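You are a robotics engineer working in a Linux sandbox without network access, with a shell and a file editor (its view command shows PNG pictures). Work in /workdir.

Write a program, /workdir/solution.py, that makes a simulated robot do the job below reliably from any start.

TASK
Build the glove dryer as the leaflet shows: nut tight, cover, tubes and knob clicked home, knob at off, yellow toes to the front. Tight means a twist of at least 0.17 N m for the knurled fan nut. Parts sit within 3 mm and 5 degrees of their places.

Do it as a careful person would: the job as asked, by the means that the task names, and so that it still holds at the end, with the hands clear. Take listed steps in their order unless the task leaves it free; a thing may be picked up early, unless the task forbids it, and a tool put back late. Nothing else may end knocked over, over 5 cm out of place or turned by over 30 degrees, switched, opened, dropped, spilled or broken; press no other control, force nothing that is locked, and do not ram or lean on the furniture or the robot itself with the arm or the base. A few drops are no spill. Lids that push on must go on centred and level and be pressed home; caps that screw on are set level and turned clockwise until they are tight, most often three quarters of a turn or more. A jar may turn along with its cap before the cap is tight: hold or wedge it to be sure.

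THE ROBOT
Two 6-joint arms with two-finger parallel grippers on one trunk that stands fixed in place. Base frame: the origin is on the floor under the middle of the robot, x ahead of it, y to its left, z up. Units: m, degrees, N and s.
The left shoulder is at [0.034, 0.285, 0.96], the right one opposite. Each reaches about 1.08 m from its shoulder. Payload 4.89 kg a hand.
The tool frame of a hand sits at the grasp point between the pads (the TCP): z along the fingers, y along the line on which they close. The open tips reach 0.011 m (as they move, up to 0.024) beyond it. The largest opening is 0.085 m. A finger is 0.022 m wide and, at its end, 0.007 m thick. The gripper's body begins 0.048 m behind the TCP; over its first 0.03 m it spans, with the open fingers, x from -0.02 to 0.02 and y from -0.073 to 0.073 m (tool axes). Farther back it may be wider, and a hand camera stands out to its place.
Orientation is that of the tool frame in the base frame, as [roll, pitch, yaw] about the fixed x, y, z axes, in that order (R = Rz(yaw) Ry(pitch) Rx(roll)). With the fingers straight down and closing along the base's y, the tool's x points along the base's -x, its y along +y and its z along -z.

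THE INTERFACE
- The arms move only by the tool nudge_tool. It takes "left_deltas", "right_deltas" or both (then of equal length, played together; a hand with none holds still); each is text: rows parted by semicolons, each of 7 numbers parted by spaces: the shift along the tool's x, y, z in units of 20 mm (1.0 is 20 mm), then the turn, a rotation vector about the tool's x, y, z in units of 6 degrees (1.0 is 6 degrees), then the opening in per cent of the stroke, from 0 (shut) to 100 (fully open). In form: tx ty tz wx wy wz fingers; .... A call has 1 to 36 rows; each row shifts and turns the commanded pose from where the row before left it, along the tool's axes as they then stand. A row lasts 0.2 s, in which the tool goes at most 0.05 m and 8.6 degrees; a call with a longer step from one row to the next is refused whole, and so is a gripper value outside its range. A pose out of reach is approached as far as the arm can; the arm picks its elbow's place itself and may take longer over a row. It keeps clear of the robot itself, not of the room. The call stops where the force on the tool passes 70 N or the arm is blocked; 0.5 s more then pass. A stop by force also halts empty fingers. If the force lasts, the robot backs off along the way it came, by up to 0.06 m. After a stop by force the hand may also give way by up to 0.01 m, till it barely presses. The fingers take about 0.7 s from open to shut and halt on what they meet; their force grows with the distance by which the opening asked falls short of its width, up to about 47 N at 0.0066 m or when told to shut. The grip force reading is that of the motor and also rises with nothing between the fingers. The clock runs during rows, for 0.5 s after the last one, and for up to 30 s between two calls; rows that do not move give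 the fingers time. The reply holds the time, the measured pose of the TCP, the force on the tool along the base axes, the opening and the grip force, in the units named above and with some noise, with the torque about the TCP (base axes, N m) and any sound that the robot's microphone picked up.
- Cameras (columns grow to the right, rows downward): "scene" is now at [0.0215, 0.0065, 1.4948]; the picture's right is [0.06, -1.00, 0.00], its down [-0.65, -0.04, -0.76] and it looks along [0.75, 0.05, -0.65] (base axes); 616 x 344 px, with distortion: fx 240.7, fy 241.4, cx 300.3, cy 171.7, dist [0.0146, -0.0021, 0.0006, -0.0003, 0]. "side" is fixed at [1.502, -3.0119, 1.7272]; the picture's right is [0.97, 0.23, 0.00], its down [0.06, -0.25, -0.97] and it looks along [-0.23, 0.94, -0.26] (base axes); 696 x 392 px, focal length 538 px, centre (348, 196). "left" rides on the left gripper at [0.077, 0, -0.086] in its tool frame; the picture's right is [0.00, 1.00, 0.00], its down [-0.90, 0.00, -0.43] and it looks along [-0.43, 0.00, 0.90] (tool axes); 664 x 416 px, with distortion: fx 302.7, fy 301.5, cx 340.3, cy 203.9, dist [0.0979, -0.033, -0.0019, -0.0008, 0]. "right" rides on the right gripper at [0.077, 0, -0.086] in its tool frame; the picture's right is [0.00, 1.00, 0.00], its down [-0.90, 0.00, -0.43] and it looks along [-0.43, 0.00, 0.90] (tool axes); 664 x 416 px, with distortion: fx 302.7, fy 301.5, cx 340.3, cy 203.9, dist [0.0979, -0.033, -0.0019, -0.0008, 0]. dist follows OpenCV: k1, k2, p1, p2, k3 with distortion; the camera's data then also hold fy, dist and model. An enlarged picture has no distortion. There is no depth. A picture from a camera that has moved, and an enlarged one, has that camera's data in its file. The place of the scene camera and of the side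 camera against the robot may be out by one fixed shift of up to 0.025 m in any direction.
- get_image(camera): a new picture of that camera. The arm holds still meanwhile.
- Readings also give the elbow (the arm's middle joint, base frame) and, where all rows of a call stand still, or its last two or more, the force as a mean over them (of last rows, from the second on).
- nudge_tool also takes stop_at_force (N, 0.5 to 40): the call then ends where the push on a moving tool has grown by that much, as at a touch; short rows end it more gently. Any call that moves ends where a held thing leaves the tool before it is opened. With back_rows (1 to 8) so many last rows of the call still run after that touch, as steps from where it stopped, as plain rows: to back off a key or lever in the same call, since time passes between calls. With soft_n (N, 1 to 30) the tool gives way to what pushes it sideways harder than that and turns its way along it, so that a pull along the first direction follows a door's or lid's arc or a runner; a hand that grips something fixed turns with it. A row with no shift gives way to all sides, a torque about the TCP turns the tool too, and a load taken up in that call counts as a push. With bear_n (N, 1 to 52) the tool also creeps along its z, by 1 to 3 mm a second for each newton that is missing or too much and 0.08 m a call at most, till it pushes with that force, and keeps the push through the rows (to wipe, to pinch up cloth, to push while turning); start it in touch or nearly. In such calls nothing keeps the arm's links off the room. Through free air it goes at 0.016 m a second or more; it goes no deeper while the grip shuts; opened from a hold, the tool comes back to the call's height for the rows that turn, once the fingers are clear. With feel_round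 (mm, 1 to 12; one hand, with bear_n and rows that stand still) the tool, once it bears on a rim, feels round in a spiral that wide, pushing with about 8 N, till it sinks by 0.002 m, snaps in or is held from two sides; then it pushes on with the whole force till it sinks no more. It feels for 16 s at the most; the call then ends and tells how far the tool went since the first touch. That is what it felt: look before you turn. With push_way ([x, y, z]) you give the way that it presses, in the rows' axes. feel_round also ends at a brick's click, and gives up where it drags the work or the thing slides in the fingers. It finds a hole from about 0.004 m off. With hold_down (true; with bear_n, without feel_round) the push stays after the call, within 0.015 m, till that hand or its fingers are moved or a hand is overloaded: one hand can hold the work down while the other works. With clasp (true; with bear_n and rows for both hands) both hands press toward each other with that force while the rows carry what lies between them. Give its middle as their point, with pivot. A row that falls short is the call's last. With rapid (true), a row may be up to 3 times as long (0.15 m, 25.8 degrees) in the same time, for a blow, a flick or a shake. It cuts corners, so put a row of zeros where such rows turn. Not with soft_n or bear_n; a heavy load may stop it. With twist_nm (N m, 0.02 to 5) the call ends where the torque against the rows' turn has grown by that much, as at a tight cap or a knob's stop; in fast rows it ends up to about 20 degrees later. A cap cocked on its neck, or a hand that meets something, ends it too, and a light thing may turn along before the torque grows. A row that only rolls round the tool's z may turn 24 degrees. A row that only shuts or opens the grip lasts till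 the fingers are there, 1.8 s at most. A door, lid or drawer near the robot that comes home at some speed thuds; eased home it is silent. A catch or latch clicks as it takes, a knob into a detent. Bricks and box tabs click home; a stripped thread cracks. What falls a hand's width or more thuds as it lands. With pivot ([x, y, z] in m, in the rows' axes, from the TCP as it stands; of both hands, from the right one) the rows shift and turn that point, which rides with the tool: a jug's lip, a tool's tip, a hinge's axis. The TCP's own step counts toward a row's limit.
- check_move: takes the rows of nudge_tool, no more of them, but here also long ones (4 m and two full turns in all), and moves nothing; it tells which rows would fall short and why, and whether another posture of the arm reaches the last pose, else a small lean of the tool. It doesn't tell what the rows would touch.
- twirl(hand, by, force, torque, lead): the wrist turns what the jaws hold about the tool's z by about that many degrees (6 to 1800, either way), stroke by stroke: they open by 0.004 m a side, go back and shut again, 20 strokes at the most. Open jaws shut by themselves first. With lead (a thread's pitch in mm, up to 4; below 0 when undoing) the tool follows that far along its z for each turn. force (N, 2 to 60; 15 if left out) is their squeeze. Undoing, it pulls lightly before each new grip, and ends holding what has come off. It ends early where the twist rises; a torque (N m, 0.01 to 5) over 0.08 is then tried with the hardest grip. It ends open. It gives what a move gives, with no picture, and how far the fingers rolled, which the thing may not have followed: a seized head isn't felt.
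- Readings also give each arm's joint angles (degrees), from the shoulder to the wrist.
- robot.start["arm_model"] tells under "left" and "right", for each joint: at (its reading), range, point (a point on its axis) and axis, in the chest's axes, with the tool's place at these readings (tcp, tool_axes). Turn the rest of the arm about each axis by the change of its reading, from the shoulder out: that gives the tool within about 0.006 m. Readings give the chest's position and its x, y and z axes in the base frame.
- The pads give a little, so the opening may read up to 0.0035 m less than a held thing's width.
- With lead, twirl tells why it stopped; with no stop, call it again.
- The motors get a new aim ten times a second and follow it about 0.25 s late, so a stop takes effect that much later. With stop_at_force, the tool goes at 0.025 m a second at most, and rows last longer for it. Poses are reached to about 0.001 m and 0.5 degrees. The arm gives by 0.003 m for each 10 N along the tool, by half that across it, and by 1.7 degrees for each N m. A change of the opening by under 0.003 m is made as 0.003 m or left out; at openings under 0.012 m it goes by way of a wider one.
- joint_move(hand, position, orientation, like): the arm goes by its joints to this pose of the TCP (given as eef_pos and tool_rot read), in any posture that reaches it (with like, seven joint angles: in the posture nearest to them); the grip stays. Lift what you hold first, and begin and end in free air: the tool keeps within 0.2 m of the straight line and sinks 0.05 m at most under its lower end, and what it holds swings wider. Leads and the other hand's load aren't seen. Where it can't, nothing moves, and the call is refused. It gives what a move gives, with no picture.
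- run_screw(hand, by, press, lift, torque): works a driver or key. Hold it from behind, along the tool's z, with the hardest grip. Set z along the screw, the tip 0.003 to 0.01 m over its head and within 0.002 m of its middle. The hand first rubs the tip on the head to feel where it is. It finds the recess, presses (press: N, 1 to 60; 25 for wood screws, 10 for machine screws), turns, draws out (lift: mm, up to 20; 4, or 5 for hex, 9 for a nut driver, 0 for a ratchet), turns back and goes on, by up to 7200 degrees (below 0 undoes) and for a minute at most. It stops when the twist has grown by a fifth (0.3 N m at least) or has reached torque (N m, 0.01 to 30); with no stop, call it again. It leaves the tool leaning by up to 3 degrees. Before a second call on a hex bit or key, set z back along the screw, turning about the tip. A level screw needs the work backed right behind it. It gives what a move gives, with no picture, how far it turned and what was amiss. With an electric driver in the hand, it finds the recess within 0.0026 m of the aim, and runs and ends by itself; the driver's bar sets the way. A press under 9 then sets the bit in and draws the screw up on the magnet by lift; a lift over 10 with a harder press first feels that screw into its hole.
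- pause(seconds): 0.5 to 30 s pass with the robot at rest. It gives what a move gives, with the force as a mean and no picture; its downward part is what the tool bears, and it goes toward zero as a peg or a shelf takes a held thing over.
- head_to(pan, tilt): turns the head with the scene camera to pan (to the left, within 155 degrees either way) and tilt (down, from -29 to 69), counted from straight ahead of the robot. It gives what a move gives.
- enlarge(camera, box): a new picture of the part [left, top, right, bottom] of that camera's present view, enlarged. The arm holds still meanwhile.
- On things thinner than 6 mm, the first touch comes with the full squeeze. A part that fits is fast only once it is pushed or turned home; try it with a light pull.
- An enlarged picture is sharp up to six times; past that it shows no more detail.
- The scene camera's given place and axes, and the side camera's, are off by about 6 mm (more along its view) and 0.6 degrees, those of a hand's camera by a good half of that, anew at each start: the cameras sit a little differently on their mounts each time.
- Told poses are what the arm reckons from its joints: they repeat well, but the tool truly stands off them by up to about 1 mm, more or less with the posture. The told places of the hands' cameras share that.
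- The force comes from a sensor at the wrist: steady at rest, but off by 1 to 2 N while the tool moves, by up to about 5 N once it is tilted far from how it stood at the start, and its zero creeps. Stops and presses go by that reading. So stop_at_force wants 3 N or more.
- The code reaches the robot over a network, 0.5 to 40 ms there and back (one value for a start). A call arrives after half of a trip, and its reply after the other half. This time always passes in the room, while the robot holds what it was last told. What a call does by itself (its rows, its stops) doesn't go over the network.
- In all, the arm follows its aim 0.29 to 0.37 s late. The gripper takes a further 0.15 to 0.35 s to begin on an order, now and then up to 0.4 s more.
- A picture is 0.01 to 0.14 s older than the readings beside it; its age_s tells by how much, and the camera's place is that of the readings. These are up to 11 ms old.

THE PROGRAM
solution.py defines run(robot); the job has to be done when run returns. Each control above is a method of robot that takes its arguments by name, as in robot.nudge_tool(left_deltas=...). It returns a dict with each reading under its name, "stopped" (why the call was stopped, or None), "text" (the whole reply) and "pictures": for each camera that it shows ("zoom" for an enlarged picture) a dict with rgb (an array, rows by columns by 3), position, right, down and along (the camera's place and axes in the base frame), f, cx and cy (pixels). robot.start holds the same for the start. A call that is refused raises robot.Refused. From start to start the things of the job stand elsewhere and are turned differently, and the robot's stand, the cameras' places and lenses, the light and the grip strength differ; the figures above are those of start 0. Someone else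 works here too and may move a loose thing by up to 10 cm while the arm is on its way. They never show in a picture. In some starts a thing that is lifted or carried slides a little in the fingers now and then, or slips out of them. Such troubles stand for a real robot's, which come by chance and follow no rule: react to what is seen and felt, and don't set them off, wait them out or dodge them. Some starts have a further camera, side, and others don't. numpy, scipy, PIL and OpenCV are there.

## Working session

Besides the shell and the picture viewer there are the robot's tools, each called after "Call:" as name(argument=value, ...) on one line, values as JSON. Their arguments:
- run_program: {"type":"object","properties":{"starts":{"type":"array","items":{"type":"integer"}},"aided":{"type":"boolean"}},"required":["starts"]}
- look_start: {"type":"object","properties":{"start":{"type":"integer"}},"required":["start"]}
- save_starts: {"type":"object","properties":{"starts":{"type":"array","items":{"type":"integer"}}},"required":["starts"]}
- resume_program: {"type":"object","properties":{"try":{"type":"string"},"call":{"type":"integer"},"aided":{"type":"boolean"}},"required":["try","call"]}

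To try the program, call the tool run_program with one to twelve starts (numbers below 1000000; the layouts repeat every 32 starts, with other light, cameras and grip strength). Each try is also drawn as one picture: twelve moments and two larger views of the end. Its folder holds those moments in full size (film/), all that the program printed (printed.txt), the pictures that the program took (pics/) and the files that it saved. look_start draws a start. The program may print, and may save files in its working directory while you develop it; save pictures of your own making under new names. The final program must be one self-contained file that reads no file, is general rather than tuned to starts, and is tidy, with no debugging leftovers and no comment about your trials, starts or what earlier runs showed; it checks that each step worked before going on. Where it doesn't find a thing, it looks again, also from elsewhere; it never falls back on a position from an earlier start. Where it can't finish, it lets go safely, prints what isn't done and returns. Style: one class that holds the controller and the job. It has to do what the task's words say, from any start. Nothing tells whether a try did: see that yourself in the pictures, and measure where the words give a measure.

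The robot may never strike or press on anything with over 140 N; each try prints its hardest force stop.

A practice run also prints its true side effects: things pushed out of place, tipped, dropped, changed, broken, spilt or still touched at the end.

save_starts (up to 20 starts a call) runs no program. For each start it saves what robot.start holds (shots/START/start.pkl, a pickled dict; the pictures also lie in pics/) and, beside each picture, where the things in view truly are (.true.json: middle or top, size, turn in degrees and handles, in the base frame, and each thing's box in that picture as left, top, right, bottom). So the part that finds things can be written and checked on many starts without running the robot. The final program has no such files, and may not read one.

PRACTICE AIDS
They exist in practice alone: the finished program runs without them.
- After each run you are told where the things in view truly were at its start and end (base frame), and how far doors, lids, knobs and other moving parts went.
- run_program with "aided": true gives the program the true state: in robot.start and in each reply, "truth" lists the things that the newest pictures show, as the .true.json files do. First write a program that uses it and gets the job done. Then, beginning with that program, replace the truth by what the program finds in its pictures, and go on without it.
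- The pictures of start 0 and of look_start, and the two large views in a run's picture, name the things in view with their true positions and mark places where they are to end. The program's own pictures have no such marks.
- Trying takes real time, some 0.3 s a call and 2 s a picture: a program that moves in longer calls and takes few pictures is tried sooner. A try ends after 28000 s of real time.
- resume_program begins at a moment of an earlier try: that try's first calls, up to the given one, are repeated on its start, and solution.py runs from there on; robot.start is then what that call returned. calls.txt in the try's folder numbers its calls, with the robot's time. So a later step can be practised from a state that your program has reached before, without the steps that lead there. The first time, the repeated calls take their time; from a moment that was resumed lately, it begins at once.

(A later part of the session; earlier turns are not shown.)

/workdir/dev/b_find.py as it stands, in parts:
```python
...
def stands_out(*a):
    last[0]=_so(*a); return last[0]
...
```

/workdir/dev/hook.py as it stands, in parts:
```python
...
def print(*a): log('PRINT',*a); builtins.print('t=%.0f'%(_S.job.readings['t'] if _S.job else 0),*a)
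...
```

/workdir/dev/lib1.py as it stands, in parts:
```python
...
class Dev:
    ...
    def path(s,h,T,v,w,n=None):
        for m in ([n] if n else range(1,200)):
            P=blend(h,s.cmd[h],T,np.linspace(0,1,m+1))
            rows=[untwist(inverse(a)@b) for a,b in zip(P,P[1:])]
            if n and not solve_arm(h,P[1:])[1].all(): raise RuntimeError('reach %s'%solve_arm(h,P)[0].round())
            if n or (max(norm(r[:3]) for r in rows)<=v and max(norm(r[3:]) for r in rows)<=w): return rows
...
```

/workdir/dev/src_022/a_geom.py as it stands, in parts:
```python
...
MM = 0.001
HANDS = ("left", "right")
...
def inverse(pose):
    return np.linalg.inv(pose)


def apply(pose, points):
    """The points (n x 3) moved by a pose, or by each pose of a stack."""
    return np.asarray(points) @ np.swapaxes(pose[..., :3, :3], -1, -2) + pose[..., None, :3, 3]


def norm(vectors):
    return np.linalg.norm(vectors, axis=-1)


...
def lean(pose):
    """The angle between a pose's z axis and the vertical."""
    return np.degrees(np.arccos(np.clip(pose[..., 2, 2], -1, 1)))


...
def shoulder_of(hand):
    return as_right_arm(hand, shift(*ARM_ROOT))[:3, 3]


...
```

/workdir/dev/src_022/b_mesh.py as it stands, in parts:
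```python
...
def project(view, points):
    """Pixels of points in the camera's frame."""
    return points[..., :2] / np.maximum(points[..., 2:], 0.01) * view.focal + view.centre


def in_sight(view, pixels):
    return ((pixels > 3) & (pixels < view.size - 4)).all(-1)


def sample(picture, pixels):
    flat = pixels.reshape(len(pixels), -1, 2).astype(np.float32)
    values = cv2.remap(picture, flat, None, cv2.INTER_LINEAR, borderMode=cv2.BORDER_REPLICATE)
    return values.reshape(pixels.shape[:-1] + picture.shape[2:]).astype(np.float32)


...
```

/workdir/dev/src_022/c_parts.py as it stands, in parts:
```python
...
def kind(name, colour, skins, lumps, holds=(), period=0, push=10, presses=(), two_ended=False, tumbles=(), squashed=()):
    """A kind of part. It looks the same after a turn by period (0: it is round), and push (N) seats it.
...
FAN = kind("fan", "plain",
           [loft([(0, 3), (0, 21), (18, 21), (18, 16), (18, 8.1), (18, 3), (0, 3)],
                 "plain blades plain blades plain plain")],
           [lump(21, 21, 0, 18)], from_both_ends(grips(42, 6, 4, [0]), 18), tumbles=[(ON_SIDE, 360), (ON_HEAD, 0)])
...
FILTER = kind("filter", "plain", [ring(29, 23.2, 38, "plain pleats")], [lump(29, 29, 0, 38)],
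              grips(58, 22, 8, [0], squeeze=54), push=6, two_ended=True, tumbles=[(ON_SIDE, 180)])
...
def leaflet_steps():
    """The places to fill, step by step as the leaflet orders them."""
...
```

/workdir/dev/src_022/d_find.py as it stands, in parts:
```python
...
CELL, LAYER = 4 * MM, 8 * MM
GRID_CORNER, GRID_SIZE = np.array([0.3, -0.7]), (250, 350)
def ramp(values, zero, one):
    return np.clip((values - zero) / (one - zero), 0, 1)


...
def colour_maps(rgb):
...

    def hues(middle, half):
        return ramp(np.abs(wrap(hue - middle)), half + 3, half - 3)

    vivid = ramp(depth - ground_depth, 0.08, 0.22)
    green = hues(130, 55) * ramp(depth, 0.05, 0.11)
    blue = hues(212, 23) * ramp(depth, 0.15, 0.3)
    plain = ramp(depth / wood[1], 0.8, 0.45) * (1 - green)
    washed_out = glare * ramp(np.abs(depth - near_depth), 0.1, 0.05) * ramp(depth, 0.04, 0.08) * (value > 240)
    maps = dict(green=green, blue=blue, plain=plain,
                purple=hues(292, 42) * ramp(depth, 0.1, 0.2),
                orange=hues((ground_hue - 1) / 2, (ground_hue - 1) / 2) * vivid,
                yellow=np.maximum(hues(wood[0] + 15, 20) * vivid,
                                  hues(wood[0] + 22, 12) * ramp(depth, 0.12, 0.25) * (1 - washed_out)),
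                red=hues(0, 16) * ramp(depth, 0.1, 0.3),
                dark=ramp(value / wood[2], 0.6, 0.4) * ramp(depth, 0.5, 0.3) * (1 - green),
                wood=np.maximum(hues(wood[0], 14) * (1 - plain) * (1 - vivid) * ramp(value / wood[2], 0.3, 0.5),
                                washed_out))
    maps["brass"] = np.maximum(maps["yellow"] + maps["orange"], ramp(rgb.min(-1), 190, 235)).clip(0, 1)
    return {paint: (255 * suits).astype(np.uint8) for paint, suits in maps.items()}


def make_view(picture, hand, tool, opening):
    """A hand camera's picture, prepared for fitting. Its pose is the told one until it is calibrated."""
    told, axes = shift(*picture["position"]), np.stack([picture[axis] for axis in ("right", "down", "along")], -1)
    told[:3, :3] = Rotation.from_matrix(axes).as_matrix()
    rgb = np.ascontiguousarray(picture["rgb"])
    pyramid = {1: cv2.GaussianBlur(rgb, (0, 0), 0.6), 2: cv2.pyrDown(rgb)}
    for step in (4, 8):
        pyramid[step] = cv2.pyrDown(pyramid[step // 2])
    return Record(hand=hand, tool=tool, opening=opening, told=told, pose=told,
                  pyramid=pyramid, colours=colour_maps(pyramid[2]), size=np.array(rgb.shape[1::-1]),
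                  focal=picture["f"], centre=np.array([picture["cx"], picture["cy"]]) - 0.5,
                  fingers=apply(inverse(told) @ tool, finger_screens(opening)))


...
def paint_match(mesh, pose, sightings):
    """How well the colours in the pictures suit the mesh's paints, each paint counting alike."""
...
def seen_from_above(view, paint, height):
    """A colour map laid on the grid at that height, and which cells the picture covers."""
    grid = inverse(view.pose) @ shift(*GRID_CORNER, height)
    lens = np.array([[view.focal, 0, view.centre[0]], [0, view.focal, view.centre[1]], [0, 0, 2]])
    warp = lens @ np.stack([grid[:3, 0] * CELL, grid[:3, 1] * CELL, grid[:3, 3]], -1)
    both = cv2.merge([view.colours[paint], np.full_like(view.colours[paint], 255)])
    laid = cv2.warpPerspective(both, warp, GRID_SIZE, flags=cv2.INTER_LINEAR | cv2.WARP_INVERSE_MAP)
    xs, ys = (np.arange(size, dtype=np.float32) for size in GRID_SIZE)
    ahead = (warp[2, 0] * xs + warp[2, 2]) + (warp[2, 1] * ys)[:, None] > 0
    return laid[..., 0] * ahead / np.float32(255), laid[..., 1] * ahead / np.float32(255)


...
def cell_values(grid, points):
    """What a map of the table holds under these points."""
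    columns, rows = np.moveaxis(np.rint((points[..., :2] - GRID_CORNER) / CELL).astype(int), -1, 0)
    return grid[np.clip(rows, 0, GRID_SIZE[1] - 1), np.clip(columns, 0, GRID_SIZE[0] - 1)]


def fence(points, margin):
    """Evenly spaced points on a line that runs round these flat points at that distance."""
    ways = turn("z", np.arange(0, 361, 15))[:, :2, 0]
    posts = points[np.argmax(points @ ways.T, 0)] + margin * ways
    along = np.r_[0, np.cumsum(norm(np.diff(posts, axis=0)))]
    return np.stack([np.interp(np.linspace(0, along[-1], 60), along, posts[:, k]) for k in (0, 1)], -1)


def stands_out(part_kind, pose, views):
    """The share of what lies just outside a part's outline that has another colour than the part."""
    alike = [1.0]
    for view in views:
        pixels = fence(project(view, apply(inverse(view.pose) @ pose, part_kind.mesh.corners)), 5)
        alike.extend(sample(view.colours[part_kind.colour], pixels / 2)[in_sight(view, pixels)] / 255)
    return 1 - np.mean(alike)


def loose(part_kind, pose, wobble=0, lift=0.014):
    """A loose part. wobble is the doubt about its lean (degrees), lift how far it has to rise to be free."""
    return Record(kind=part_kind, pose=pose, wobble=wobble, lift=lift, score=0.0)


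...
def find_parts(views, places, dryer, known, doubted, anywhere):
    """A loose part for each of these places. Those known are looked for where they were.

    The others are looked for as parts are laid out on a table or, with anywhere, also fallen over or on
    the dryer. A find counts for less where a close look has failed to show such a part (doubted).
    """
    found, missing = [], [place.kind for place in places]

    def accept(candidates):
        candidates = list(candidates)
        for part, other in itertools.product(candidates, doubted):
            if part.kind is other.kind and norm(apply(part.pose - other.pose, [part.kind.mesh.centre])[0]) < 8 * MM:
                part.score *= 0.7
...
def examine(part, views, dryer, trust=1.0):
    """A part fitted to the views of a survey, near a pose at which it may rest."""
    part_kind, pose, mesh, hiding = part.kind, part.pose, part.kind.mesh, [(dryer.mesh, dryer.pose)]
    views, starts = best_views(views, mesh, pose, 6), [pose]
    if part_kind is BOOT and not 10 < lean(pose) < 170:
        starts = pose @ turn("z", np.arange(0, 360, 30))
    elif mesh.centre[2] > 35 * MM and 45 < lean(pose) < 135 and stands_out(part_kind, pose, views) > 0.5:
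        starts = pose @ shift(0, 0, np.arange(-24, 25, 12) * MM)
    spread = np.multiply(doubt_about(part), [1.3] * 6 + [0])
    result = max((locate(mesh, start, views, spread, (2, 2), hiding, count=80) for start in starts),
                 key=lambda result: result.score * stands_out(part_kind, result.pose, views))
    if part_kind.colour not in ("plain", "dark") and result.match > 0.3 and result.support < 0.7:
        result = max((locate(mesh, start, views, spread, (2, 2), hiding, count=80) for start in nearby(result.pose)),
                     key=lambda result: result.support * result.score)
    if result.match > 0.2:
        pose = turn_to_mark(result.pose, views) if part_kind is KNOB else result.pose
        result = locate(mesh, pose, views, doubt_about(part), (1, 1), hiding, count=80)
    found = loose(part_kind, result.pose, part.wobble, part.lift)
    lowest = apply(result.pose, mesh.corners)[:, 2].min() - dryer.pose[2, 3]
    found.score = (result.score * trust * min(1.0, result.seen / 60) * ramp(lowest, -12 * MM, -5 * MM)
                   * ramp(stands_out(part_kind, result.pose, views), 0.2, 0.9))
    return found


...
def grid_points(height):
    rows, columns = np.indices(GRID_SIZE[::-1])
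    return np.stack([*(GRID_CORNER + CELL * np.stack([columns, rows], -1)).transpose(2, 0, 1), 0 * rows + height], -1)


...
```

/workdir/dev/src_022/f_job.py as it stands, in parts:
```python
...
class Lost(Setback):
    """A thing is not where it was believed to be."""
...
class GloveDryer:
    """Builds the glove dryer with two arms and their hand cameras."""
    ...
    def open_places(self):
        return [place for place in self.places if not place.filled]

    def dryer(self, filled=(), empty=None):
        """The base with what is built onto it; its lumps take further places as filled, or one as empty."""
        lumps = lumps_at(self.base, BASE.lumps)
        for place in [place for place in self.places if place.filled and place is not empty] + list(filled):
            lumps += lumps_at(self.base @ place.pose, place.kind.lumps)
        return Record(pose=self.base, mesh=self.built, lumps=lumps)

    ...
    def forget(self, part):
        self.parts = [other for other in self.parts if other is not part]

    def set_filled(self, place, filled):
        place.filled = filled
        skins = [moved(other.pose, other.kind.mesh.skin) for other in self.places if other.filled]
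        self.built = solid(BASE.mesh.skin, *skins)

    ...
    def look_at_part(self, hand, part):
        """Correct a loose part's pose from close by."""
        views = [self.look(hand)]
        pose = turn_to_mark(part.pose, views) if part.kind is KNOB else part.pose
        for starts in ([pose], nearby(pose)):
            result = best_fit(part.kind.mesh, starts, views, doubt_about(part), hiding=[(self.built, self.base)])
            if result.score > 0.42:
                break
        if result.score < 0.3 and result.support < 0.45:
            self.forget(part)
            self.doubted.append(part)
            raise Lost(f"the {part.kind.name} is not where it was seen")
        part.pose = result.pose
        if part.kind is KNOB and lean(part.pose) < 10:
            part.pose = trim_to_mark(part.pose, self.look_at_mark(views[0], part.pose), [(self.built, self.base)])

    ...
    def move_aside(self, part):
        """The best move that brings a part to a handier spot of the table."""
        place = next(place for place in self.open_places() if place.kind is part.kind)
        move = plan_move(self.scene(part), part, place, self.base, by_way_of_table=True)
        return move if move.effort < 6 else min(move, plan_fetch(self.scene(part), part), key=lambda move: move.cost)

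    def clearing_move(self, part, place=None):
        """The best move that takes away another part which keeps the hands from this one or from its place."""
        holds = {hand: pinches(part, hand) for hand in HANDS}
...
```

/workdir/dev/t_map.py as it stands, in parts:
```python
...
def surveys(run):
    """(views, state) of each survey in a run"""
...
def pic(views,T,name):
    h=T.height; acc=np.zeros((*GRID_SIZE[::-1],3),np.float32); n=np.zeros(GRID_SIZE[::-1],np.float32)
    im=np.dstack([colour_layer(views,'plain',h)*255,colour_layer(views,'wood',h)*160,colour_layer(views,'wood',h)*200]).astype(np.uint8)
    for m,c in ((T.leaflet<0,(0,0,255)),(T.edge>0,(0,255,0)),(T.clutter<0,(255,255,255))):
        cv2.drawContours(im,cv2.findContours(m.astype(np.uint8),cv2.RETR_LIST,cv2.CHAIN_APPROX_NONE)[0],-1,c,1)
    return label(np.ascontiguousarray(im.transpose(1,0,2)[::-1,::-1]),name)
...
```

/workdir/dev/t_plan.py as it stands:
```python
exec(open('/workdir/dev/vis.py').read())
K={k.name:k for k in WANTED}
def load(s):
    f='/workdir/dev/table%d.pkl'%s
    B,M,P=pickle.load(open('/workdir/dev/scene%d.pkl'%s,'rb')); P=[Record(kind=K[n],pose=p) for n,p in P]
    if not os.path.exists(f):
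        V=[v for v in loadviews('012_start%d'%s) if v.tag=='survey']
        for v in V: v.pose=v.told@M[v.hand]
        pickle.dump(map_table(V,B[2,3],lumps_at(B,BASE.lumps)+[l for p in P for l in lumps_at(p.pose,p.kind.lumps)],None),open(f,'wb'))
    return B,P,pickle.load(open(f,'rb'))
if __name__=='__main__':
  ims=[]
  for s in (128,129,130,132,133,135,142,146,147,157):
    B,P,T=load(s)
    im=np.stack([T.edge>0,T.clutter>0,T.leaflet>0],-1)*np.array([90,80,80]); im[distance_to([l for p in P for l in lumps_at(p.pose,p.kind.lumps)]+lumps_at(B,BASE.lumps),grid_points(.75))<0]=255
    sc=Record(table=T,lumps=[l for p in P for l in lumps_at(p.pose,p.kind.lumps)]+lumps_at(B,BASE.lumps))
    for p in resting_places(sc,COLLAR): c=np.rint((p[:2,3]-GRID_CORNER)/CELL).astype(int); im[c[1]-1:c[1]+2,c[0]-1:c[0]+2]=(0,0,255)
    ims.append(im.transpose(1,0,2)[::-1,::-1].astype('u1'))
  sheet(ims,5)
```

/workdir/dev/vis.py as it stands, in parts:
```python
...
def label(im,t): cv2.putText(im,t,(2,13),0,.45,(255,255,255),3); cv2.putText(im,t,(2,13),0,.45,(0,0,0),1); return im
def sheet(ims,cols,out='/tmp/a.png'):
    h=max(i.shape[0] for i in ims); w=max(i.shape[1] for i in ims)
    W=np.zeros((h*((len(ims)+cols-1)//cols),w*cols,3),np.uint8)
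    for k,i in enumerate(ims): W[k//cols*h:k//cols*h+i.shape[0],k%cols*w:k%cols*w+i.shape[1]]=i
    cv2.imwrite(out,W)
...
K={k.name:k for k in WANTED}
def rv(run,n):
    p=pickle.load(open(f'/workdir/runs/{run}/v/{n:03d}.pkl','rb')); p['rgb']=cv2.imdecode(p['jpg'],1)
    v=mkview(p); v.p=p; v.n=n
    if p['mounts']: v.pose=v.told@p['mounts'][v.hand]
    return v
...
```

View /tmp/a.png

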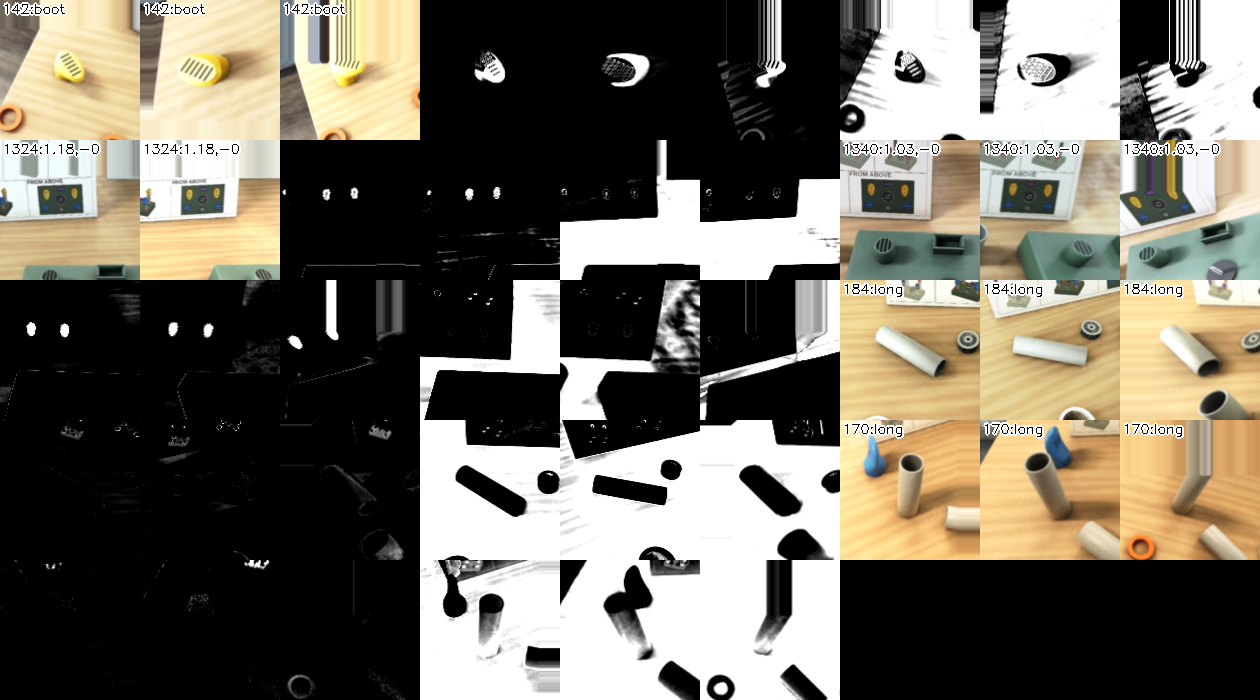

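```bash
cd /workdir && grep -n -A3 "^def shoulder_of" src/*.py && python3 - <<'EOF'
def sub(f,a,b):
    s=open(f).read(); assert s.count(a)==1,a; open(f,'w').write(s.replace(a,b))
d='src/d_find.py'
sub(d,"""    washed_out = glare * ramp(np.abs(depth - near_depth), 0.1, 0.05) * ramp(depth, 0.04, 0.08) * (value > 240)
    maps = dict(green=green, blue=blue, plain=plain,
""","""    washed_out = glare * ramp(np.abs(depth - near_depth), 0.1, 0.05) * ramp(depth, 0.04, 0.08) * (value > 240)
    pale_ground = (glare * ramp(near_depth, 0.05, 0.08) * ramp(depth / (near_depth + 0.01), 0.4, 0.65)
                   * ramp(value / (near_value + 1), 0.85, 0.93))
    maps = dict(green=green, blue=blue, plain=plain * (1 - pale_ground),
""")
sub(d,'''    """The share of what lies just outside a part's outline that has another colour than the part."""''',
'''    """The share of what lies just outside a part's outline that has another colour than the part, or is brighter."""''')
sub(d,"""        pixels = fence(project(view, apply(inverse(view.pose) @ pose, part_kind.mesh.corners)), 5)
        alike.extend(sample(view.colours[part_kind.colour], pixels / 2)[in_sight(view, pixels)] / 255)
""","""        corners = project(view, apply(inverse(view.pose) @ pose, part_kind.mesh.corners))
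        pixels = fence(corners, 5)
        outside, inside = (sample(view.pyramid[2], line / 2).max(-1) + 10 for line in (pixels, fence(corners, -4)))
        suits = sample(view.colours[part_kind.colour], pixels / 2) / 255 * ramp(outside / inside, 1.45, 1.2)
        alike.extend(suits[in_sight(view, pixels)])
""")
sub(d,"""    \"\"\"A part fitted to the views of a survey, near a pose at which it may rest.\"\"\"""",
"""    \"\"\"A part fitted to a survey's views, near a pose at which it may rest. Out of reach, it counts for less.\"\"\"""")
sub(d,"""    found.score = (result.score * trust * min(1.0, result.seen / 60) * ramp(lowest, -12 * MM, -5 * MM)
                   * ramp(stands_out(part_kind, result.pose, views), 0.2, 0.9))
""","""    reach = min(norm((apply(result.pose, [mesh.centre])[0] - shoulder_of(hand))[:2]) for hand in HANDS)
    found.score = (result.score * trust * min(1.0, result.seen / 60) * ramp(lowest, -12 * MM, -5 * MM)
                   * ramp(stands_out(part_kind, result.pose, views), 0.2, 0.9) * (1 - 0.4 * ramp(reach, 1.1, 1.13)))
""")
sub(d,"A find counts for less where a close look has failed to show such a part (doubted).","A find counts for less where one of its kind has come to nothing before (doubted).")
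f='src/f_job.py'
sub(f,"""    def set_filled(self, place, filled):""","""    def doubt(self, part):
        self.forget(part)
        self.doubted.append(part)

    def set_filled(self, place, filled):""")
sub(f,"""            self.forget(part)
            self.doubted.append(part)
            raise Lost(f"the {part.kind.name} is not where""","""            self.doubt(part)
            raise Lost(f"the {part.kind.name} is not where""")
sub(f,"""                return move
        raise Lost(f"no {place.kind.name} can be brought""","""                return move
        for part in parts:
            self.doubt(part)
        raise Lost(f"no {place.kind.name} can be brought""")
EOF
diff -r dev/src_022 src; awk 'length>120' src/*.py
cat > dev/b_close.py <<'EOF'
# paint match of plain parts in close views: old maps (dev/src_022) against new
exec(open('/workdir/dev/vis.py').read())
old={}
for f in sorted(glob.glob('/workdir/dev/src_022/[a-d]_*.py')): exec(open(f).read(),old)
places=[p for st in leaflet_steps() for p in st]; R=[]
for run in sorted(os.listdir('/workdir/runs')):
    if run[:3] not in('017','018','019','020','021','023','024'): continue
    for f in sorted(glob.glob(f'/workdir/runs/{run}/v/[0-9]*.pkl')):
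        p=pickle.load(open(f,'rb'))
        if p['f']>400 or not p['mounts']: continue
        T=p['tool'][:3,3]
        if p['load']: items=[('hand',K[p['load'][0]],p['tool']@p['load'][1])]
        else: items=sorted([('loose',K[n],q) for n,q in p['parts']]+[('place',pl.kind,p['base']@pl.pose) for pl,fl in zip(places,p['filled']) if fl and pl.kind is not FILTER and pl.kind is not FAN],key=lambda it:norm(apply(it[2],[it[1].mesh.centre])[0]-apply(p['tool'],[[0,0,.05]])[0]))[:1]
        items=[it for it in items if it[1].colour=='plain']
        if not items: continue
        v=rv(run,int(os.path.basename(f)[:-4])); how,kd,pose=items[0]; sg=[Record(view=v,screens=v.fingers)]
        new=paint_match(kd.mesh,pose,sg); v.colours=old['colour_maps'](v.pyramid[2]); R.append((new-paint_match(kd.mesh,pose,sg),new,how,kd.name,run,v.n))
R.sort(); print(len(R),np.percentile([r[0] for r in R],[1,5,20,50]))
for r in R[:14]: print('%.2f -> %.2f'%r[:2],*r[2:])
ims=[]
for r in R[:6]:
    v=rv(r[4],r[5]); ims+=[label(np.ascontiguousarray(v.pyramid[2][::-1,::-1,::-1]),r[3])]+[cv2.cvtColor(np.ascontiguousarray(m[::-1,::-1]),8) for m in (old['colour_maps'](v.pyramid[2])['plain'],v.colours['plain'])]
sheet([cv2.resize(i,None,fx=.6,fy=.6,interpolation=cv2.INTER_AREA) for i in ims],6)
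EOF
nohup python3 dev/b_find.py new 0 1 > /tmp/new0.txt 2>&1 &
timeout 560 python3 dev/b_close.py
```

```text
src/a_geom.py:105:def shoulder_of(hand):
src/a_geom.py-106-    return as_right_arm(hand, shift(*ARM_ROOT))[:3, 3]
src/a_geom.py-107-
src/a_geom.py-108-
diff -r dev/src_022/d_find.py src/d_find.py
43c43,45
<     maps = dict(green=green, blue=blue, plain=plain,
---
>     pale_ground = (glare * ramp(near_depth, 0.05, 0.08) * ramp(depth / (near_depth + 0.01), 0.4, 0.65)
>                    * ramp(value / (near_value + 1), 0.85, 0.93))
>     maps = dict(green=green, blue=blue, plain=plain * (1 - pale_ground),
241c243
<     """The share of what lies just outside a part's outline that has another colour than the part."""
---
>     """The share of what lies just outside a part's outline that has another colour than the part, or is brighter."""
244,245c246,250
<         pixels = fence(project(view, apply(inverse(view.pose) @ pose, part_kind.mesh.corners)), 5)
<         alike.extend(sample(view.colours[part_kind.colour], pixels / 2)[in_sight(view, pixels)] / 255)
---
>         corners = project(view, apply(inverse(view.pose) @ pose, part_kind.mesh.corners))
>         pixels = fence(corners, 5)
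>         outside, inside = (sample(view.pyramid[2], line / 2).max(-1) + 10 for line in (pixels, fence(corners, -4)))
>         suits = sample(view.colours[part_kind.colour], pixels / 2) / 255 * ramp(outside / inside, 1.45, 1.2)
>         alike.extend(suits[in_sight(view, pixels)])
264c269
<     the dryer. A find counts for less where a close look has failed to show such a part (doubted).
---
>     the dryer. A find counts for less where one of its kind has come to nothing before (doubted).
307c312
<     """A part fitted to the views of a survey, near a pose at which it may rest."""
---
>     """A part fitted to a survey's views, near a pose at which it may rest. Out of reach, it counts for less."""
324a330
>     reach = min(norm((apply(result.pose, [mesh.centre])[0] - shoulder_of(hand))[:2]) for hand in HANDS)
326c332
<                    * ramp(stands_out(part_kind, result.pose, views), 0.2, 0.9))
---
>                    * ramp(stands_out(part_kind, result.pose, views), 0.2, 0.9) * (1 - 0.4 * ramp(reach, 1.1, 1.13)))
diff -r dev/src_022/f_job.py src/f_job.py
68a69,72
>     def doubt(self, part):
>         self.forget(part)
>         self.doubted.append(part)
> 
313,314c317
<             self.forget(part)
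<             self.doubted.append(part)
---
>             self.doubt(part)
624a628,629
>         for part in parts:
>             self.doubt(part)
1234 [-0.1614 -0.0544 -0.0076  0.    ]
-0.56 -> 0.24 hand filter 021_start224 51
-0.55 -> 0.21 hand filter 021_start224 52
-0.41 -> 0.31 hand long tube 019_start190 80
-0.31 -> 0.29 loose short tube 019_start190 117
-0.28 -> 0.47 loose long tube 019_start190 79
-0.26 -> 0.42 hand filter 019_start190 51
-0.21 -> 0.73 loose long tube 018_start144 83
-0.21 -> 0.65 loose short tube 018_start151 161
-0.20 -> 0.75 hand filter 023_start1299 51
-0.19 -> 0.37 hand long tube 021_start194 104
-0.18 -> 0.28 hand filter 018_start154 118
-0.17 -> 0.64 hand long tube 018_start140 118
-0.16 -> 0.77 hand long tube 024_start1324 82
-0.16 -> 0.65 hand filter 021_start224 54
```

View /tmp/a.png

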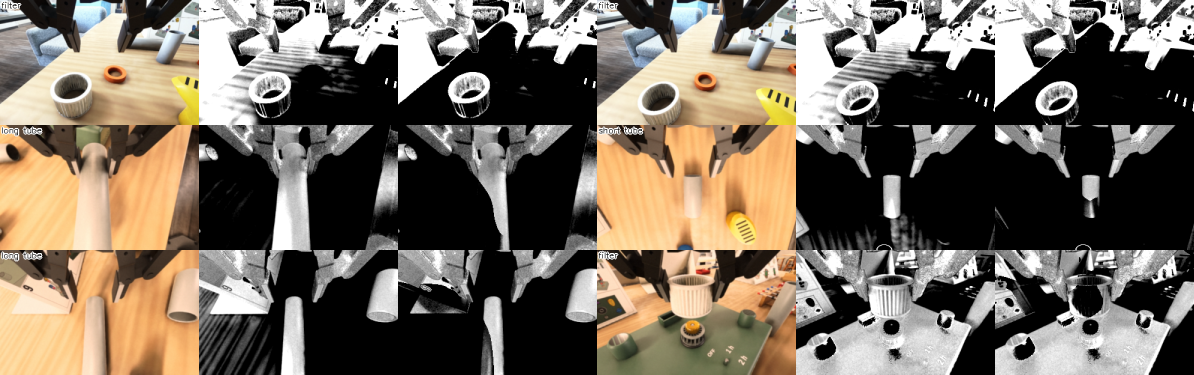

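```bash
cd /workdir && pkill -f b_find.py; rm -f dev/bench/*.new; python3 - <<'EOF'
def sub(f,a,b):
    s=open(f).read(); assert s.count(a)==1,a; open(f,'w').write(s.replace(a,b))
d='src/d_find.py'
sub(d,"plain=plain * (1 - pale_ground),","plain=plain, plain_apart=plain * (1 - pale_ground),")
sub(d,'''def make_view(picture''','''def search_map(view, paint):
    """The colour map in which a paint is searched for; the plain parts' one leaves out wood that glare makes pale."""
    return view.colours["plain_apart" if paint == "plain" else paint]


def make_view(picture''')
sub(d,"both = cv2.merge([view.colours[paint], np.full_like(view.colours[paint], 255)])","both = cv2.merge([search_map(view, paint), np.full_like(view.colours[paint], 255)])")
sub(d,"sample(view.colours[part_kind.colour], pixels / 2) / 255 * ramp(outside","sample(search_map(view, part_kind.colour), pixels / 2) / 255 * ramp(outside")
EOF
awk 'length>120' src/*.py; grep -n "\.colours" src/*.py | cut -c1-170
(python3 dev/b_find.py new 0 2 & python3 dev/b_find.py new 1 2; wait); python3 dev/b_sum.py new | cut -c1-400
```

```text
src/d_find.py:60:    return view.colours["plain_apart" if paint == "plain" else paint]
src/d_find.py:90:        for paint in set(mesh.paints[front]) & set(view.colours):
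src/d_find.py:95:                suits.setdefault(paint, []).extend(sample(view.colours[paint], pixels / 2) / 255)
src/d_find.py:124:    redness = sum(sample(view.colours["red"], project(view, apply(inverse(view.pose) @ poses, mark)) / 2).sum(1)
src/d_find.py:150:    both = cv2.merge([search_map(view, paint), np.full_like(view.colours[paint], 255)])
Still running in the background as job /tmp/bash_jobs.1000/6fb3968ee998 (pid 11665).
```

```bash
cat /tmp/bash_jobs.1000/6fb3968ee998/stdout /tmp/bash_jobs.1000/6fb3968ee998/stderr | tail -16; cd /workdir; python3 - <<'EOF'
import pickle,glob,numpy as np
# did any found pose change much between old and new?
for f in sorted(glob.glob('dev/bench/*.old')):
    a,b=(pickle.load(open(f[:-3]+t,'rb')) for t in('old','new'))
    A,B=([c for c in d['c'] if c['found']] for d in(a,b))
    for c in B:
        m=[np.linalg.norm(c['c']-e['c']) for e in A if e['kind']==c['kind']]
        if not m or min(m)>.003: print(f[10:-4],c['kind'],c['c'].round(3),'%.2f'%c['score'],'%.0f mm'%(min(m)*1e3) if m else 'new')
EOF
```

```text
src/d_find.py:124:    redness = sum(sample(view.colours["red"], project(view, apply(inverse(view.pose) @ poses, mark)) / 2).sum(1)
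src/d_find.py:150:    both = cv2.merge([search_map(view, paint), np.full_like(view.colours[paint], 255)])
===== new 85 cpu 15.4
MISS ['142 boot nozzle no cand', '142 only 17']
WRONG ['188 collar 0.40 (1.10 0.33)', '220 collar 0.35 (1.10 0.33)', '1340 collar 0.38 (1.10 0.33)']
fan          med 0.79 low: 0.54[190 t1.0 s1.00] 0.62[149 t1.0 s0.92] 0.64[145 t1.0 s0.95] 0.68[169 t1.0 s1.00] | false: 0.18[144 0.78 -0.55] 0.15[1299 1.03 0.37] 0.14[133 1.09 -0.06]
filter       med 0.68 low: 0.40[144 t1.0 s0.75] 0.46[1340 t1.0 s0.78] 0.55[141 t1.0 s0.92] 0.55[140 t1.0 s0.99] | false: 0.30[194 1.12 -0.59] 0.28[162 1.12 -0.59] 0.23[1346 1.13 -0.59]
cartridge    med 0.59 low: 0.37[170 t1.0 s1.00] 0.45[154 t1.0 s1.00] 0.46[173 t1.0 s1.00] 0.46[197 t1.0 s1.00] | false: 
collar       med 0.63 low: 0.34[145 t1.0 s0.75] 0.35[145 t1.0 s0.80] 0.36[145 t1.0 s0.74] 0.38[209 t1.0 s0.75] | false: 0.17[1324 0.93 -0.53] 0.17[141 0.93 -0.53] 0.16[139 0.93 -0.53]
boot nozzle  med 0.68 low: 0.42[180 t1.0 s0.98] 0.45[1340 t1.0 s0.91] 0.46[145 t1.0 s0.99] 0.49[206 t1.0 s0.99] | false: 0.19[142 0.85 0.44] 0.06[190 1.20 0.02]
glove nozzle med 0.63 low: 0.44[149 t1.0 s1.00] 0.45[190 t1.0 s1.00] 0.49[157 t1.0 s1.00] 0.52[144 t1.0 s1.00] | false: 0.23[194 1.11 0.66] 0.20[162 1.11 0.66] 0.20[1346 1.11 0.66]
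fan nut      med 0.65 low: 0.54[169 t1.0 s1.00] 0.54[1340 t1.0 s0.99] 0.56[145 t1.0 s0.99] 0.57[190 t1.0 s0.99] | false: 0.34[144 0.75 -0.68] 0.31[1336 0.75 -0.66] 0.30[1346 1.07 -0.56]
cover        med 0.57 low: 0.46[145 t1.0 s0.99] 0.48[149 t1.0 s1.00] 0.50[138 t1.0 s0.97] 0.51[177 t1.0 s0.98] | false: 0.11[190 1.12 0.14] 0.11[170 1.13 0.15] 0.08[136 1.11 0.09]
knob         med 0.59 low: 0.45[144 t1.0 s0.95] 0.46[197 t1.0 s1.00] 0.46[149 t1.0 s1.00] 0.47[145 t1.0 s1.00] | false: 0.23[196 0.81 -0.64] 0.21[197 0.86 -0.64] 0.21[149 0.86 -0.64]
long tube    med 0.56 low: 0.34[184 t1.0 s1.00] 0.36[170 t1.0 s0.99] 0.38[1289 t1.0 s1.00] 0.38[1336 t1.0 s0.97] | false: 0.31[187 1.12 0.32] 0.26[1315 1.06 0.20] 0.26[155 1.09 0.05]
short tube   med 0.58 low: 0.38[145 t1.0 s0.99] 0.41[1302 t1.0 s1.00] 0.42[170 t0.9 s1.00] 0.44[1302 t1.0 s0.99] | false: 0.31[1340 1.03 -0.13] 0.27[131 1.08 -0.10] 0.25[224 1.08 0.18]
1337 long tube [1.024 0.226 0.81 ] 0.42 613 mm
1340 filter [0.748 0.421 0.758] 0.46 new
1340 long tube [1.003 0.296 0.809] 0.41 722 mm
185 long tube [1.025 0.227 0.809] 0.45 614 mm
```

```bash
cd /workdir && cat > dev/b_later.py <<'EOF'
# later sweeps of hooked runs: is a slipped / moved part found again where the run found it?
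exec(open('/workdir/dev/t_map.py').read().split("def pic(")[0])
k,n=map(int,sys.argv[1:3]); out=[]
for run in [r for r in sorted(os.listdir('/workdir/runs')) if r[:3] in('018','019','020','021','023','024')][k::n]:
    if 'trying' not in open(f'/workdir/runs/{run}/printed.txt').read(): continue
    sts=[pickle.load(open(f,'rb')) for f in sorted(glob.glob(f'/workdir/runs/{run}/v/state*.pkl'))]
    for vs,st in surveys(run):
        before=[s for s in sts if s['n']<=vs[0].n]
        if not before or st['n']!=vs[-1].n+1: continue
        cen=lambda n,p:apply(p,[K[n].mesh.centre])[0]
        same=[any(n==m and norm(cen(n,p)-cen(m,q))<.004 for m,q in before[-1]['parts']) for n,p in st['parts']]
        new=[(n,p) for (n,p),s in zip(st['parts'],same) if not s and K[n].colour=='plain']
        if not new: continue
        j=GloveDryer.__new__(GloveDryer); j.places=[p for s in leaflet_steps() for p in s]; j.base=st['base']
        for p,f in zip(j.places,st['filled']): p.filled=f
        j.set_filled(j.places[0],j.places[0].filled)
        P=find_parts(vs,j.open_places(),j.dryer(),[loose(K[n],p,*e) for (n,p),e,s in zip(st['parts'],st['extra'],same) if s],[],True)
        for n_,p in new:
            m=[q for q in P if q.kind.name==n_ and norm(cen(n_,p)-cen(n_,q.pose))<.005]
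            print(run,vs[0].n,n_,cen(n_,p).round(3),'lean %.0f'%lean(p),'ok %.2f'%m[0].score if m else 'DIFFERS '+str([(cen(n_,q.pose).round(3),round(q.score,2)) for q in P if q.kind.name==n_]),len(P),len(st['parts']),flush=True)
EOF
(timeout 570 python3 dev/b_later.py 0 2 > /tmp/l0.txt 2>&1 & timeout 570 python3 dev/b_later.py 1 2 > /tmp/l1.txt 2>&1; wait); cat /tmp/l0.txt /tmp/l1.txt | sort | cut -c1-220
```

```text
018_start151 162 short tube [ 0.671 -0.01   0.757] lean 90 ok 0.56 5 5
018_start151 88 filter [ 0.737 -0.064  0.758] lean 0 ok 0.69 16 16
018_start154 121 filter [0.993 0.489 0.758] lean 0 ok 0.68 16 16
019_start168 51 filter [0.759 0.448 0.758] lean 0 ok 0.69 16 16
019_start180 90 short tube [0.629 0.324 0.758] lean 90 ok 0.53 5 5
019_start190 82 long tube [0.729 0.09  0.757] lean 90 ok 0.44 7 7
020_start198 116 short tube [ 0.907 -0.029  0.756] lean 90 ok 0.61 8 8
020_start198 47 fan [0.763 0.036 0.748] lean 0 ok 0.72 18 18
021_start173 69 long tube [0.75  0.051 0.757] lean 90 ok 0.58 11 11
021_start191 84 short tube [0.866 0.363 0.758] lean 90 ok 0.61 6 6
021_start224 58 filter [0.735 0.383 0.759] lean 0 ok 0.75 16 16
021_start224 91 filter [0.664 0.38  0.759] lean 0 ok 0.76 16 16
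024_start1332 60 knob [0.831 0.218 0.748] lean 0 ok 0.61 13 13
```

```bash
cd /workdir; cat > /tmp/m.py <<'EOF'
exec(open('/workdir/dev/vis.py').read())
R=[]
for f in glob.glob('/workdir/dev/bench/*.new'):
    d=pickle.load(open(f,'rb')); s=int(os.path.basename(f)[:-4]); C=np.array([c['c'] for c in d['c'] if c['found']])
    L=d['leaflet'].astype(float); g=grid_points(0)
    R.append((s,(L<0).sum(),g[L<0][:,0].min() if (L<0).any() else 9,cell_values(L,C).min(),((d['clutter']<0)&(d['edge']>0)).sum(),(d['edge']>0).sum(),d))
print('leaflet area',sorted((r[1],r[0]) for r in R)[:4],sorted((r[1],r[0]) for r in R)[-4:])
print('leaflet min x',[(round(r[2],2),r[0]) for r in sorted(R,key=lambda r:r[2])[:6]])
print('leaflet to part',[(round(r[3],3),r[0]) for r in sorted(R,key=lambda r:r[3])[:8]])
print('clutter',[(r[4],r[0]) for r in sorted(R,key=lambda r:-r[4])[:8]])
pick=[1340,144,173,145]+[r[0] for r in sorted(R,key=lambda r:-r[4])[:3]]+[r[0] for r in sorted(R,key=lambda r:r[3])[:3]]+[r[0] for r in sorted(R,key=lambda r:r[1])[:2]]
ims=[]
for s in dict.fromkeys(pick):
    d=[r for r in R if r[0]==s][0][-1]; im=np.zeros((350,250,3),np.uint8); im[d['edge']>0]=(60,110,60); im[d['clutter']<0]=(255,255,255); im[d['leaflet']<0]=(0,0,255)
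    for c in d['c']:
        if c['found']: cv2.circle(im,tuple(int(x) for x in (c['c'][:2]-GRID_CORNER)/CELL),4,(0,255,255),-1)
    ims.append(label(np.ascontiguousarray(im.transpose(1,0,2)[::-1,::-1]),str(s)))
sheet(ims,4)
EOF
python3 /tmp/m.py
```

```text
leaflet area [(np.int64(1820), 190), (np.int64(3548), 1287), (np.int64(3573), 140), (np.int64(3587), 1324)] [(np.int64(7322), 1346), (np.int64(9966), 1363), (np.int64(10143), 211), (np.int64(10347), 147)]
leaflet min x [(np.float64(0.73), 194), (np.float64(0.73), 162), (np.float64(0.73), 1346), (np.float64(0.89), 147), (np.float64(0.89), 211), (np.float64(0.9), 1363)]
leaflet to part [(np.float64(0.044), 1340), (np.float64(0.048), 1337), (np.float64(0.048), 185), (np.float64(0.052), 144), (np.float64(0.056), 1328), (np.float64(0.057), 162), (np.float64(0.059), 194), (np.float64(0.062), 1346)]
clutter [(np.int64(2071), 1328), (np.int64(1764), 144), (np.int64(1388), 220), (np.int64(1382), 188), (np.int64(1350), 1375), (np.int64(1324), 159), (np.int64(1282), 191), (np.int64(783), 1339)]
```

View /tmp/a.png

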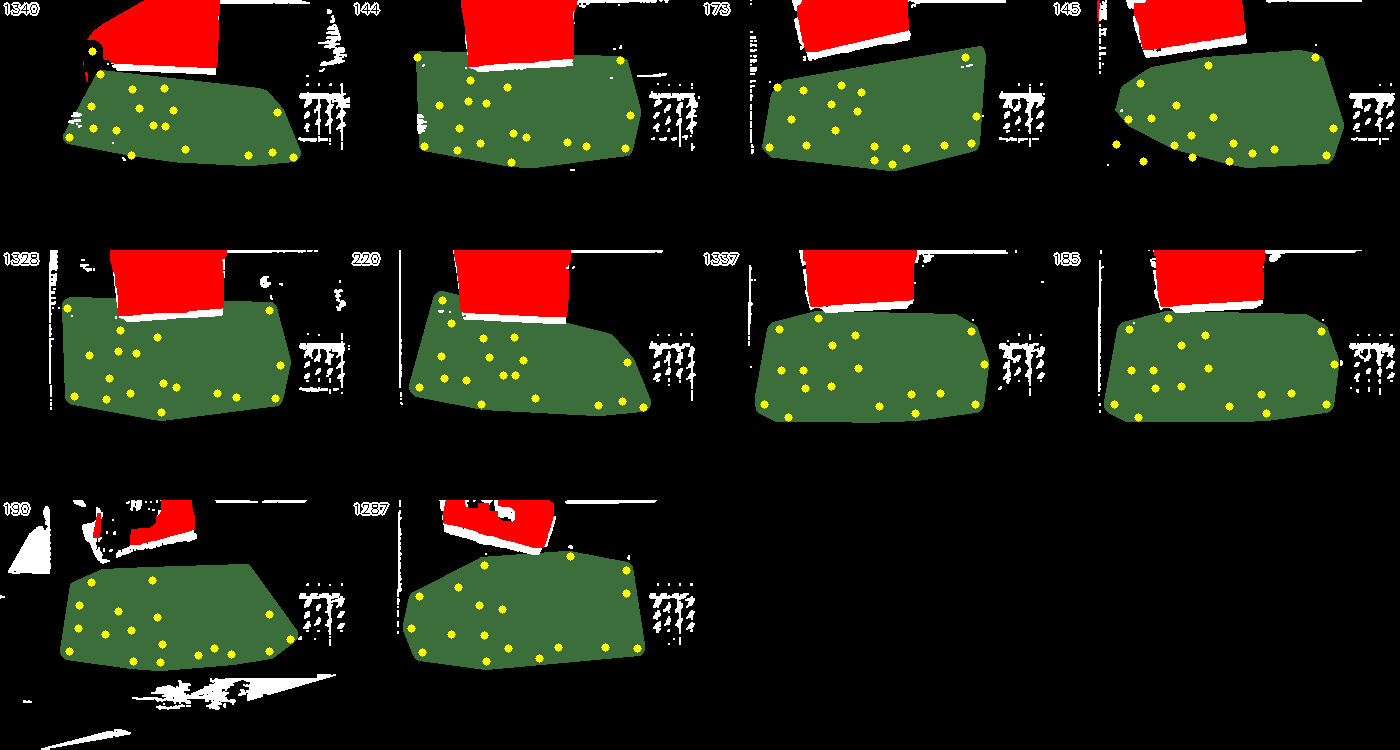

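```bash
cd /workdir && cp dev/src_022/f_job.py src/f_job.py && python3 - <<'EOF'
def sub(f,a,b):
    s=open(f).read(); assert s.count(a)==1,a; open(f,'w').write(s.replace(a,b))
sub('src/f_job.py',"""                return move
        raise Lost(f"no {place.kind.name} can be brought""","""                return move
        for part in parts:
            self.forget(part)
        raise Lost(f"no {place.kind.name} can be brought""")
sub('src/d_find.py',"A find counts for less where one of its kind has come to nothing before (doubted).","A find counts for less where a close look has failed to show such a part (doubted).")
EOF
cat dev/t_job.py; grep -n -B12 -A14 "\.leaflet" src/e_plan.py | sed -n 1,110p
```

```text
exec(open('/workdir/dev/t_plan.py').read().rsplit("if __name__",1)[0])
def job(B,P,T,filled=()):
    j=GloveDryer.__new__(GloveDryer); j.steps=leaflet_steps(); j.places=[p for st in j.steps for p in st]; j.base=B; j.table=T; j.load=None; j.built=BASE.mesh; j.cover=j.places[3]; j.slides=[np.zeros(3)]
    j.parts=P
    for p,f in zip(j.places,filled): p.filled=f
    return j
def settle_on(B,k,p):
    p=p.copy(); p[2,3]+=B[2,3]-apply(p,k.mesh.corners)[:,2].min(); return loose(k,p)
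def loadany(a):
    if '_' not in a:
        B,P,T=load(int(a)); return B,[settle_on(B,p.kind,p.pose) for p in P],T
    d=pickle.load(open(sorted(glob.glob('/workdir/runs/%s/v/state*.pkl'%a))[0],'rb')); return d['base'],[loose(K[n],p) for n,p in d['parts']],d.get('table') or pickle.load(open('/workdir/runs/%s/v/%s'%(a,d['tablefile']),'rb'))
def dry(s,B,P,T,routes=True,filled=(),only=None):
    j=job(B,P,T,filled)
    aim={h:as_right_arm(h,PARKED) for h in HANDS}; out=[]; t=time.process_time(); n=0
    for step in j.steps:
        for _ in range(16):
            if all(p.filled for p in step): break
            j.cover.fast=j.cover.filled; t0=time.process_time(); legs=j.needed_slide(step)
            if legs:
                out.append('SLIDE %s after %d (%.0fs)'%(np.round(legs,3).tolist(),sum(p.filled for p in j.places),time.process_time()-t0)); j.slides+=legs; B=j.base=shift(*sum(legs))@j.base; continue
            try: m=j.next_move(step)
            except Setback as e:
                pl=j.most_hemmed_in([q for q in step if not q.filled]); c=[p for p in j.parts if p.kind is pl.kind]
                out.append('\n  FAIL %s site %.1f %s\n'%(pl.kind.name,site_options(j.scene(),pl,B).costs.min(),[(apply(p.pose,[p.kind.mesh.centre])[0,:2].round(2),round(heading(p.pose[:3,2 if 80<lean(p.pose)<100 else 0])),round(options(j.scene(p),p.kind,p.pose[None]).costs.min(),1)) for p in c])); pl.filled=True
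                if c: j.forget(c[0])
                continue
            a,b=m.start@m.grip.pose,m.end@m.grip.pose; k=m.part.kind; back=shift(0,0,-m.grip.back); n+=1; rr=''
            sc=j.scene(m.part); ca=tool_costs(sc,m.hand,a[None],[m.grip],.014)[0]; cb=tool_costs(sc,m.hand,b[None],[m.grip],m.place.travel+.005 if m.place else .014)[0]
            if routes:
                r1=plan_route(j.scene(),m.hand,aim[m.hand],a@back,m.grip.width+PLAY,[]); cg=outer_points(k,inverse(m.grip.pose)); tr=m.place.travel if m.place else .004
                hv=raised(m.hand,b,b[2,3]+tr+.035); r2=plan_route(sc,m.hand,raised(m.hand,a,a[2,3]+.014),hv,m.grip.width,cg); r3=plan_route(sc,m.hand,hv,shift(0,0,tr+.004)@b,m.grip.width,cg)
                r4=plan_route(j.scene(m.part,filled=[m.place] if m.place else []),m.hand,b@back,as_right_arm(m.hand,PARKED),m.grip.width+PLAY,[])
                rr=''.join(' R%d:%.0f/%.1f'%(i,r.room*1e3,r.cost) for i,r in enumerate((r1,r2,r3,r4)) if r.room<.002 or r.cost>6)
                aim={h:as_right_arm(h,PARKED) for h in HANDS}; aim[m.hand]=b@back
            if not m.place or rr or max(ca,cb)>3 or m.grip.penalty>0: out.append('%s%s w%.0f %s%.0f:%.0f>%.0f:%.0f%s'%(k.name[-3:] if k is NUT else k.name[:4],'' if m.place else '~' if lean(m.end)<1 or lean(m.end)>179 else '_',m.grip.width*1e3,m.hand[0].upper(),180-lean(a),ca,180-lean(b),cb,rr))
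            j.forget(m.part)
            if m.place: m.place.filled=True
            else: j.parts.append(loose(k,m.end))
    if len(j.slides)>1: out.append('BACK %s'%bool(best_hold(j.scene(empty=j.cover),COVER,COVER.grips,[j.base@j.cover.pose],0)))
    print(s,'moves',n,'t %.0f'%(time.process_time()-t),', '.join(out),flush=True)
if __name__=='__main__':
    for s in sys.argv[1:]: dry(s,*loadany(s))
2-
3-# --------------------------------------------------------------------------------------
4-# Planning grips and routes. A scene has the map of the table and the lumps that stand on it.
5-# --------------------------------------------------------------------------------------
6-
7-CLUTTER_HEIGHT, LEAFLET_HEIGHT, LEAFLET_LEAN = 0.065, 0.31, 0.2
8-ARM_RADIUS, MOVE_COST = 0.058, 2.5
9-
10-
11-def room_at(scene, points, radii=0.0):
12-    """The room between balls and the things on the table. Unknown clutter never quite rules a place out."""
13-    height = points[..., 2] - scene.table.height
14:    leaflet = np.maximum(cell_values(scene.table.leaflet, points) + LEAFLET_LEAN * height, height - LEAFLET_HEIGHT)
15-    clutter = np.maximum(cell_values(scene.table.clutter, points), height - CLUTTER_HEIGHT)
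16-    known = np.minimum(distance_to(scene.lumps, points), leaflet)
17-    return np.minimum(known - radii, np.maximum(clutter - radii, 3 * MM))
18-
19-
20-def clearances(scene, tools, chains, balls):
21-    """For each tool pose the room left round the finger ends, and round the rest of the hand and arm."""
22-    forearm = [share * chains[:, 0] + (1 - share) * chains[:, 1] for share in (0.2, 0.4, 0.7)]
23-    centres = np.concatenate([apply(tools, balls[..., :3]), chains, np.stack(forearm, 1)], 1)
24-    # Up on the dryer the arm needs more room, as it sags when it presses a part home.
25-    arm = ARM_RADIUS + 0.025 * ramp(tools[:, 2, 3] - scene.table.height, 0.03, 0.07)
26-    radii = np.concatenate([np.broadcast_to(balls[..., 3], (len(tools), balls.shape[-2])), np.tile(arm[:, None], 7)], 1)
27-    over_table = centres[..., 2] - radii - scene.table.height
28-    # The finger ends may come closer to what is under them than to what is beside them.
--
235-    gap, best, least = min(distance_to(dryer.lumps[:1], points).min() - 1 * MM, 8 * MM), [], 17.0
236-
237-    def is_clear(legs):
238-        path = np.cumsum(np.repeat(legs, 16, 0) / 16, 0)
239-        return distance_to(dryer.lumps[:1], points - path[:, None]).min() > gap
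240-
241-    for x, y in sorted(lattice(*[np.arange(-4, 5) * 0.04] * 2), key=norm)[1:]:
242-        along, across = x * dryer.pose[:3, 0], y * dryer.pose[:3, 1]
243-        end, cost = shift(*along + across), 10 * (abs(x) + abs(y))
244-        corners = apply(end @ dryer.pose, BASE.mesh.corners)
245-        clear = [legs for legs in ([along, across], [across, along]) if is_clear(legs)]
246-        if (clear and cost + 3 + 2 * MOVE_COST < least
247:                and min(cell_values(table.edge, corners).min(), cell_values(table.leaflet, corners).min()) > 0):
248-            cost += plan_fetch(Record(table=table, lumps=others + lumps_at(end, dryer.lumps)), part).cost
249-            if cost < least:
250-                best, least = clear[0], cost
251-    return best
252-
253-
254-def raised(hand, pose, height, pull=0.0):
255-    """The pose lifted to that height and drawn toward the shoulder, by more if the reach calls for it."""
256-    inward = unit((shoulder_of(hand) - pose[:3, 3])[:2])
257-    pulls = pull + np.arange(0, 0.3, 0.004)
258-    poses = shift(pulls * inward[0], pulls * inward[1], max(height - pose[2, 3], 0)) @ pose
259-    return poses[np.argmax(solve_arm(hand, poses)[0][:, 2] > 12)]
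260-
261-
```

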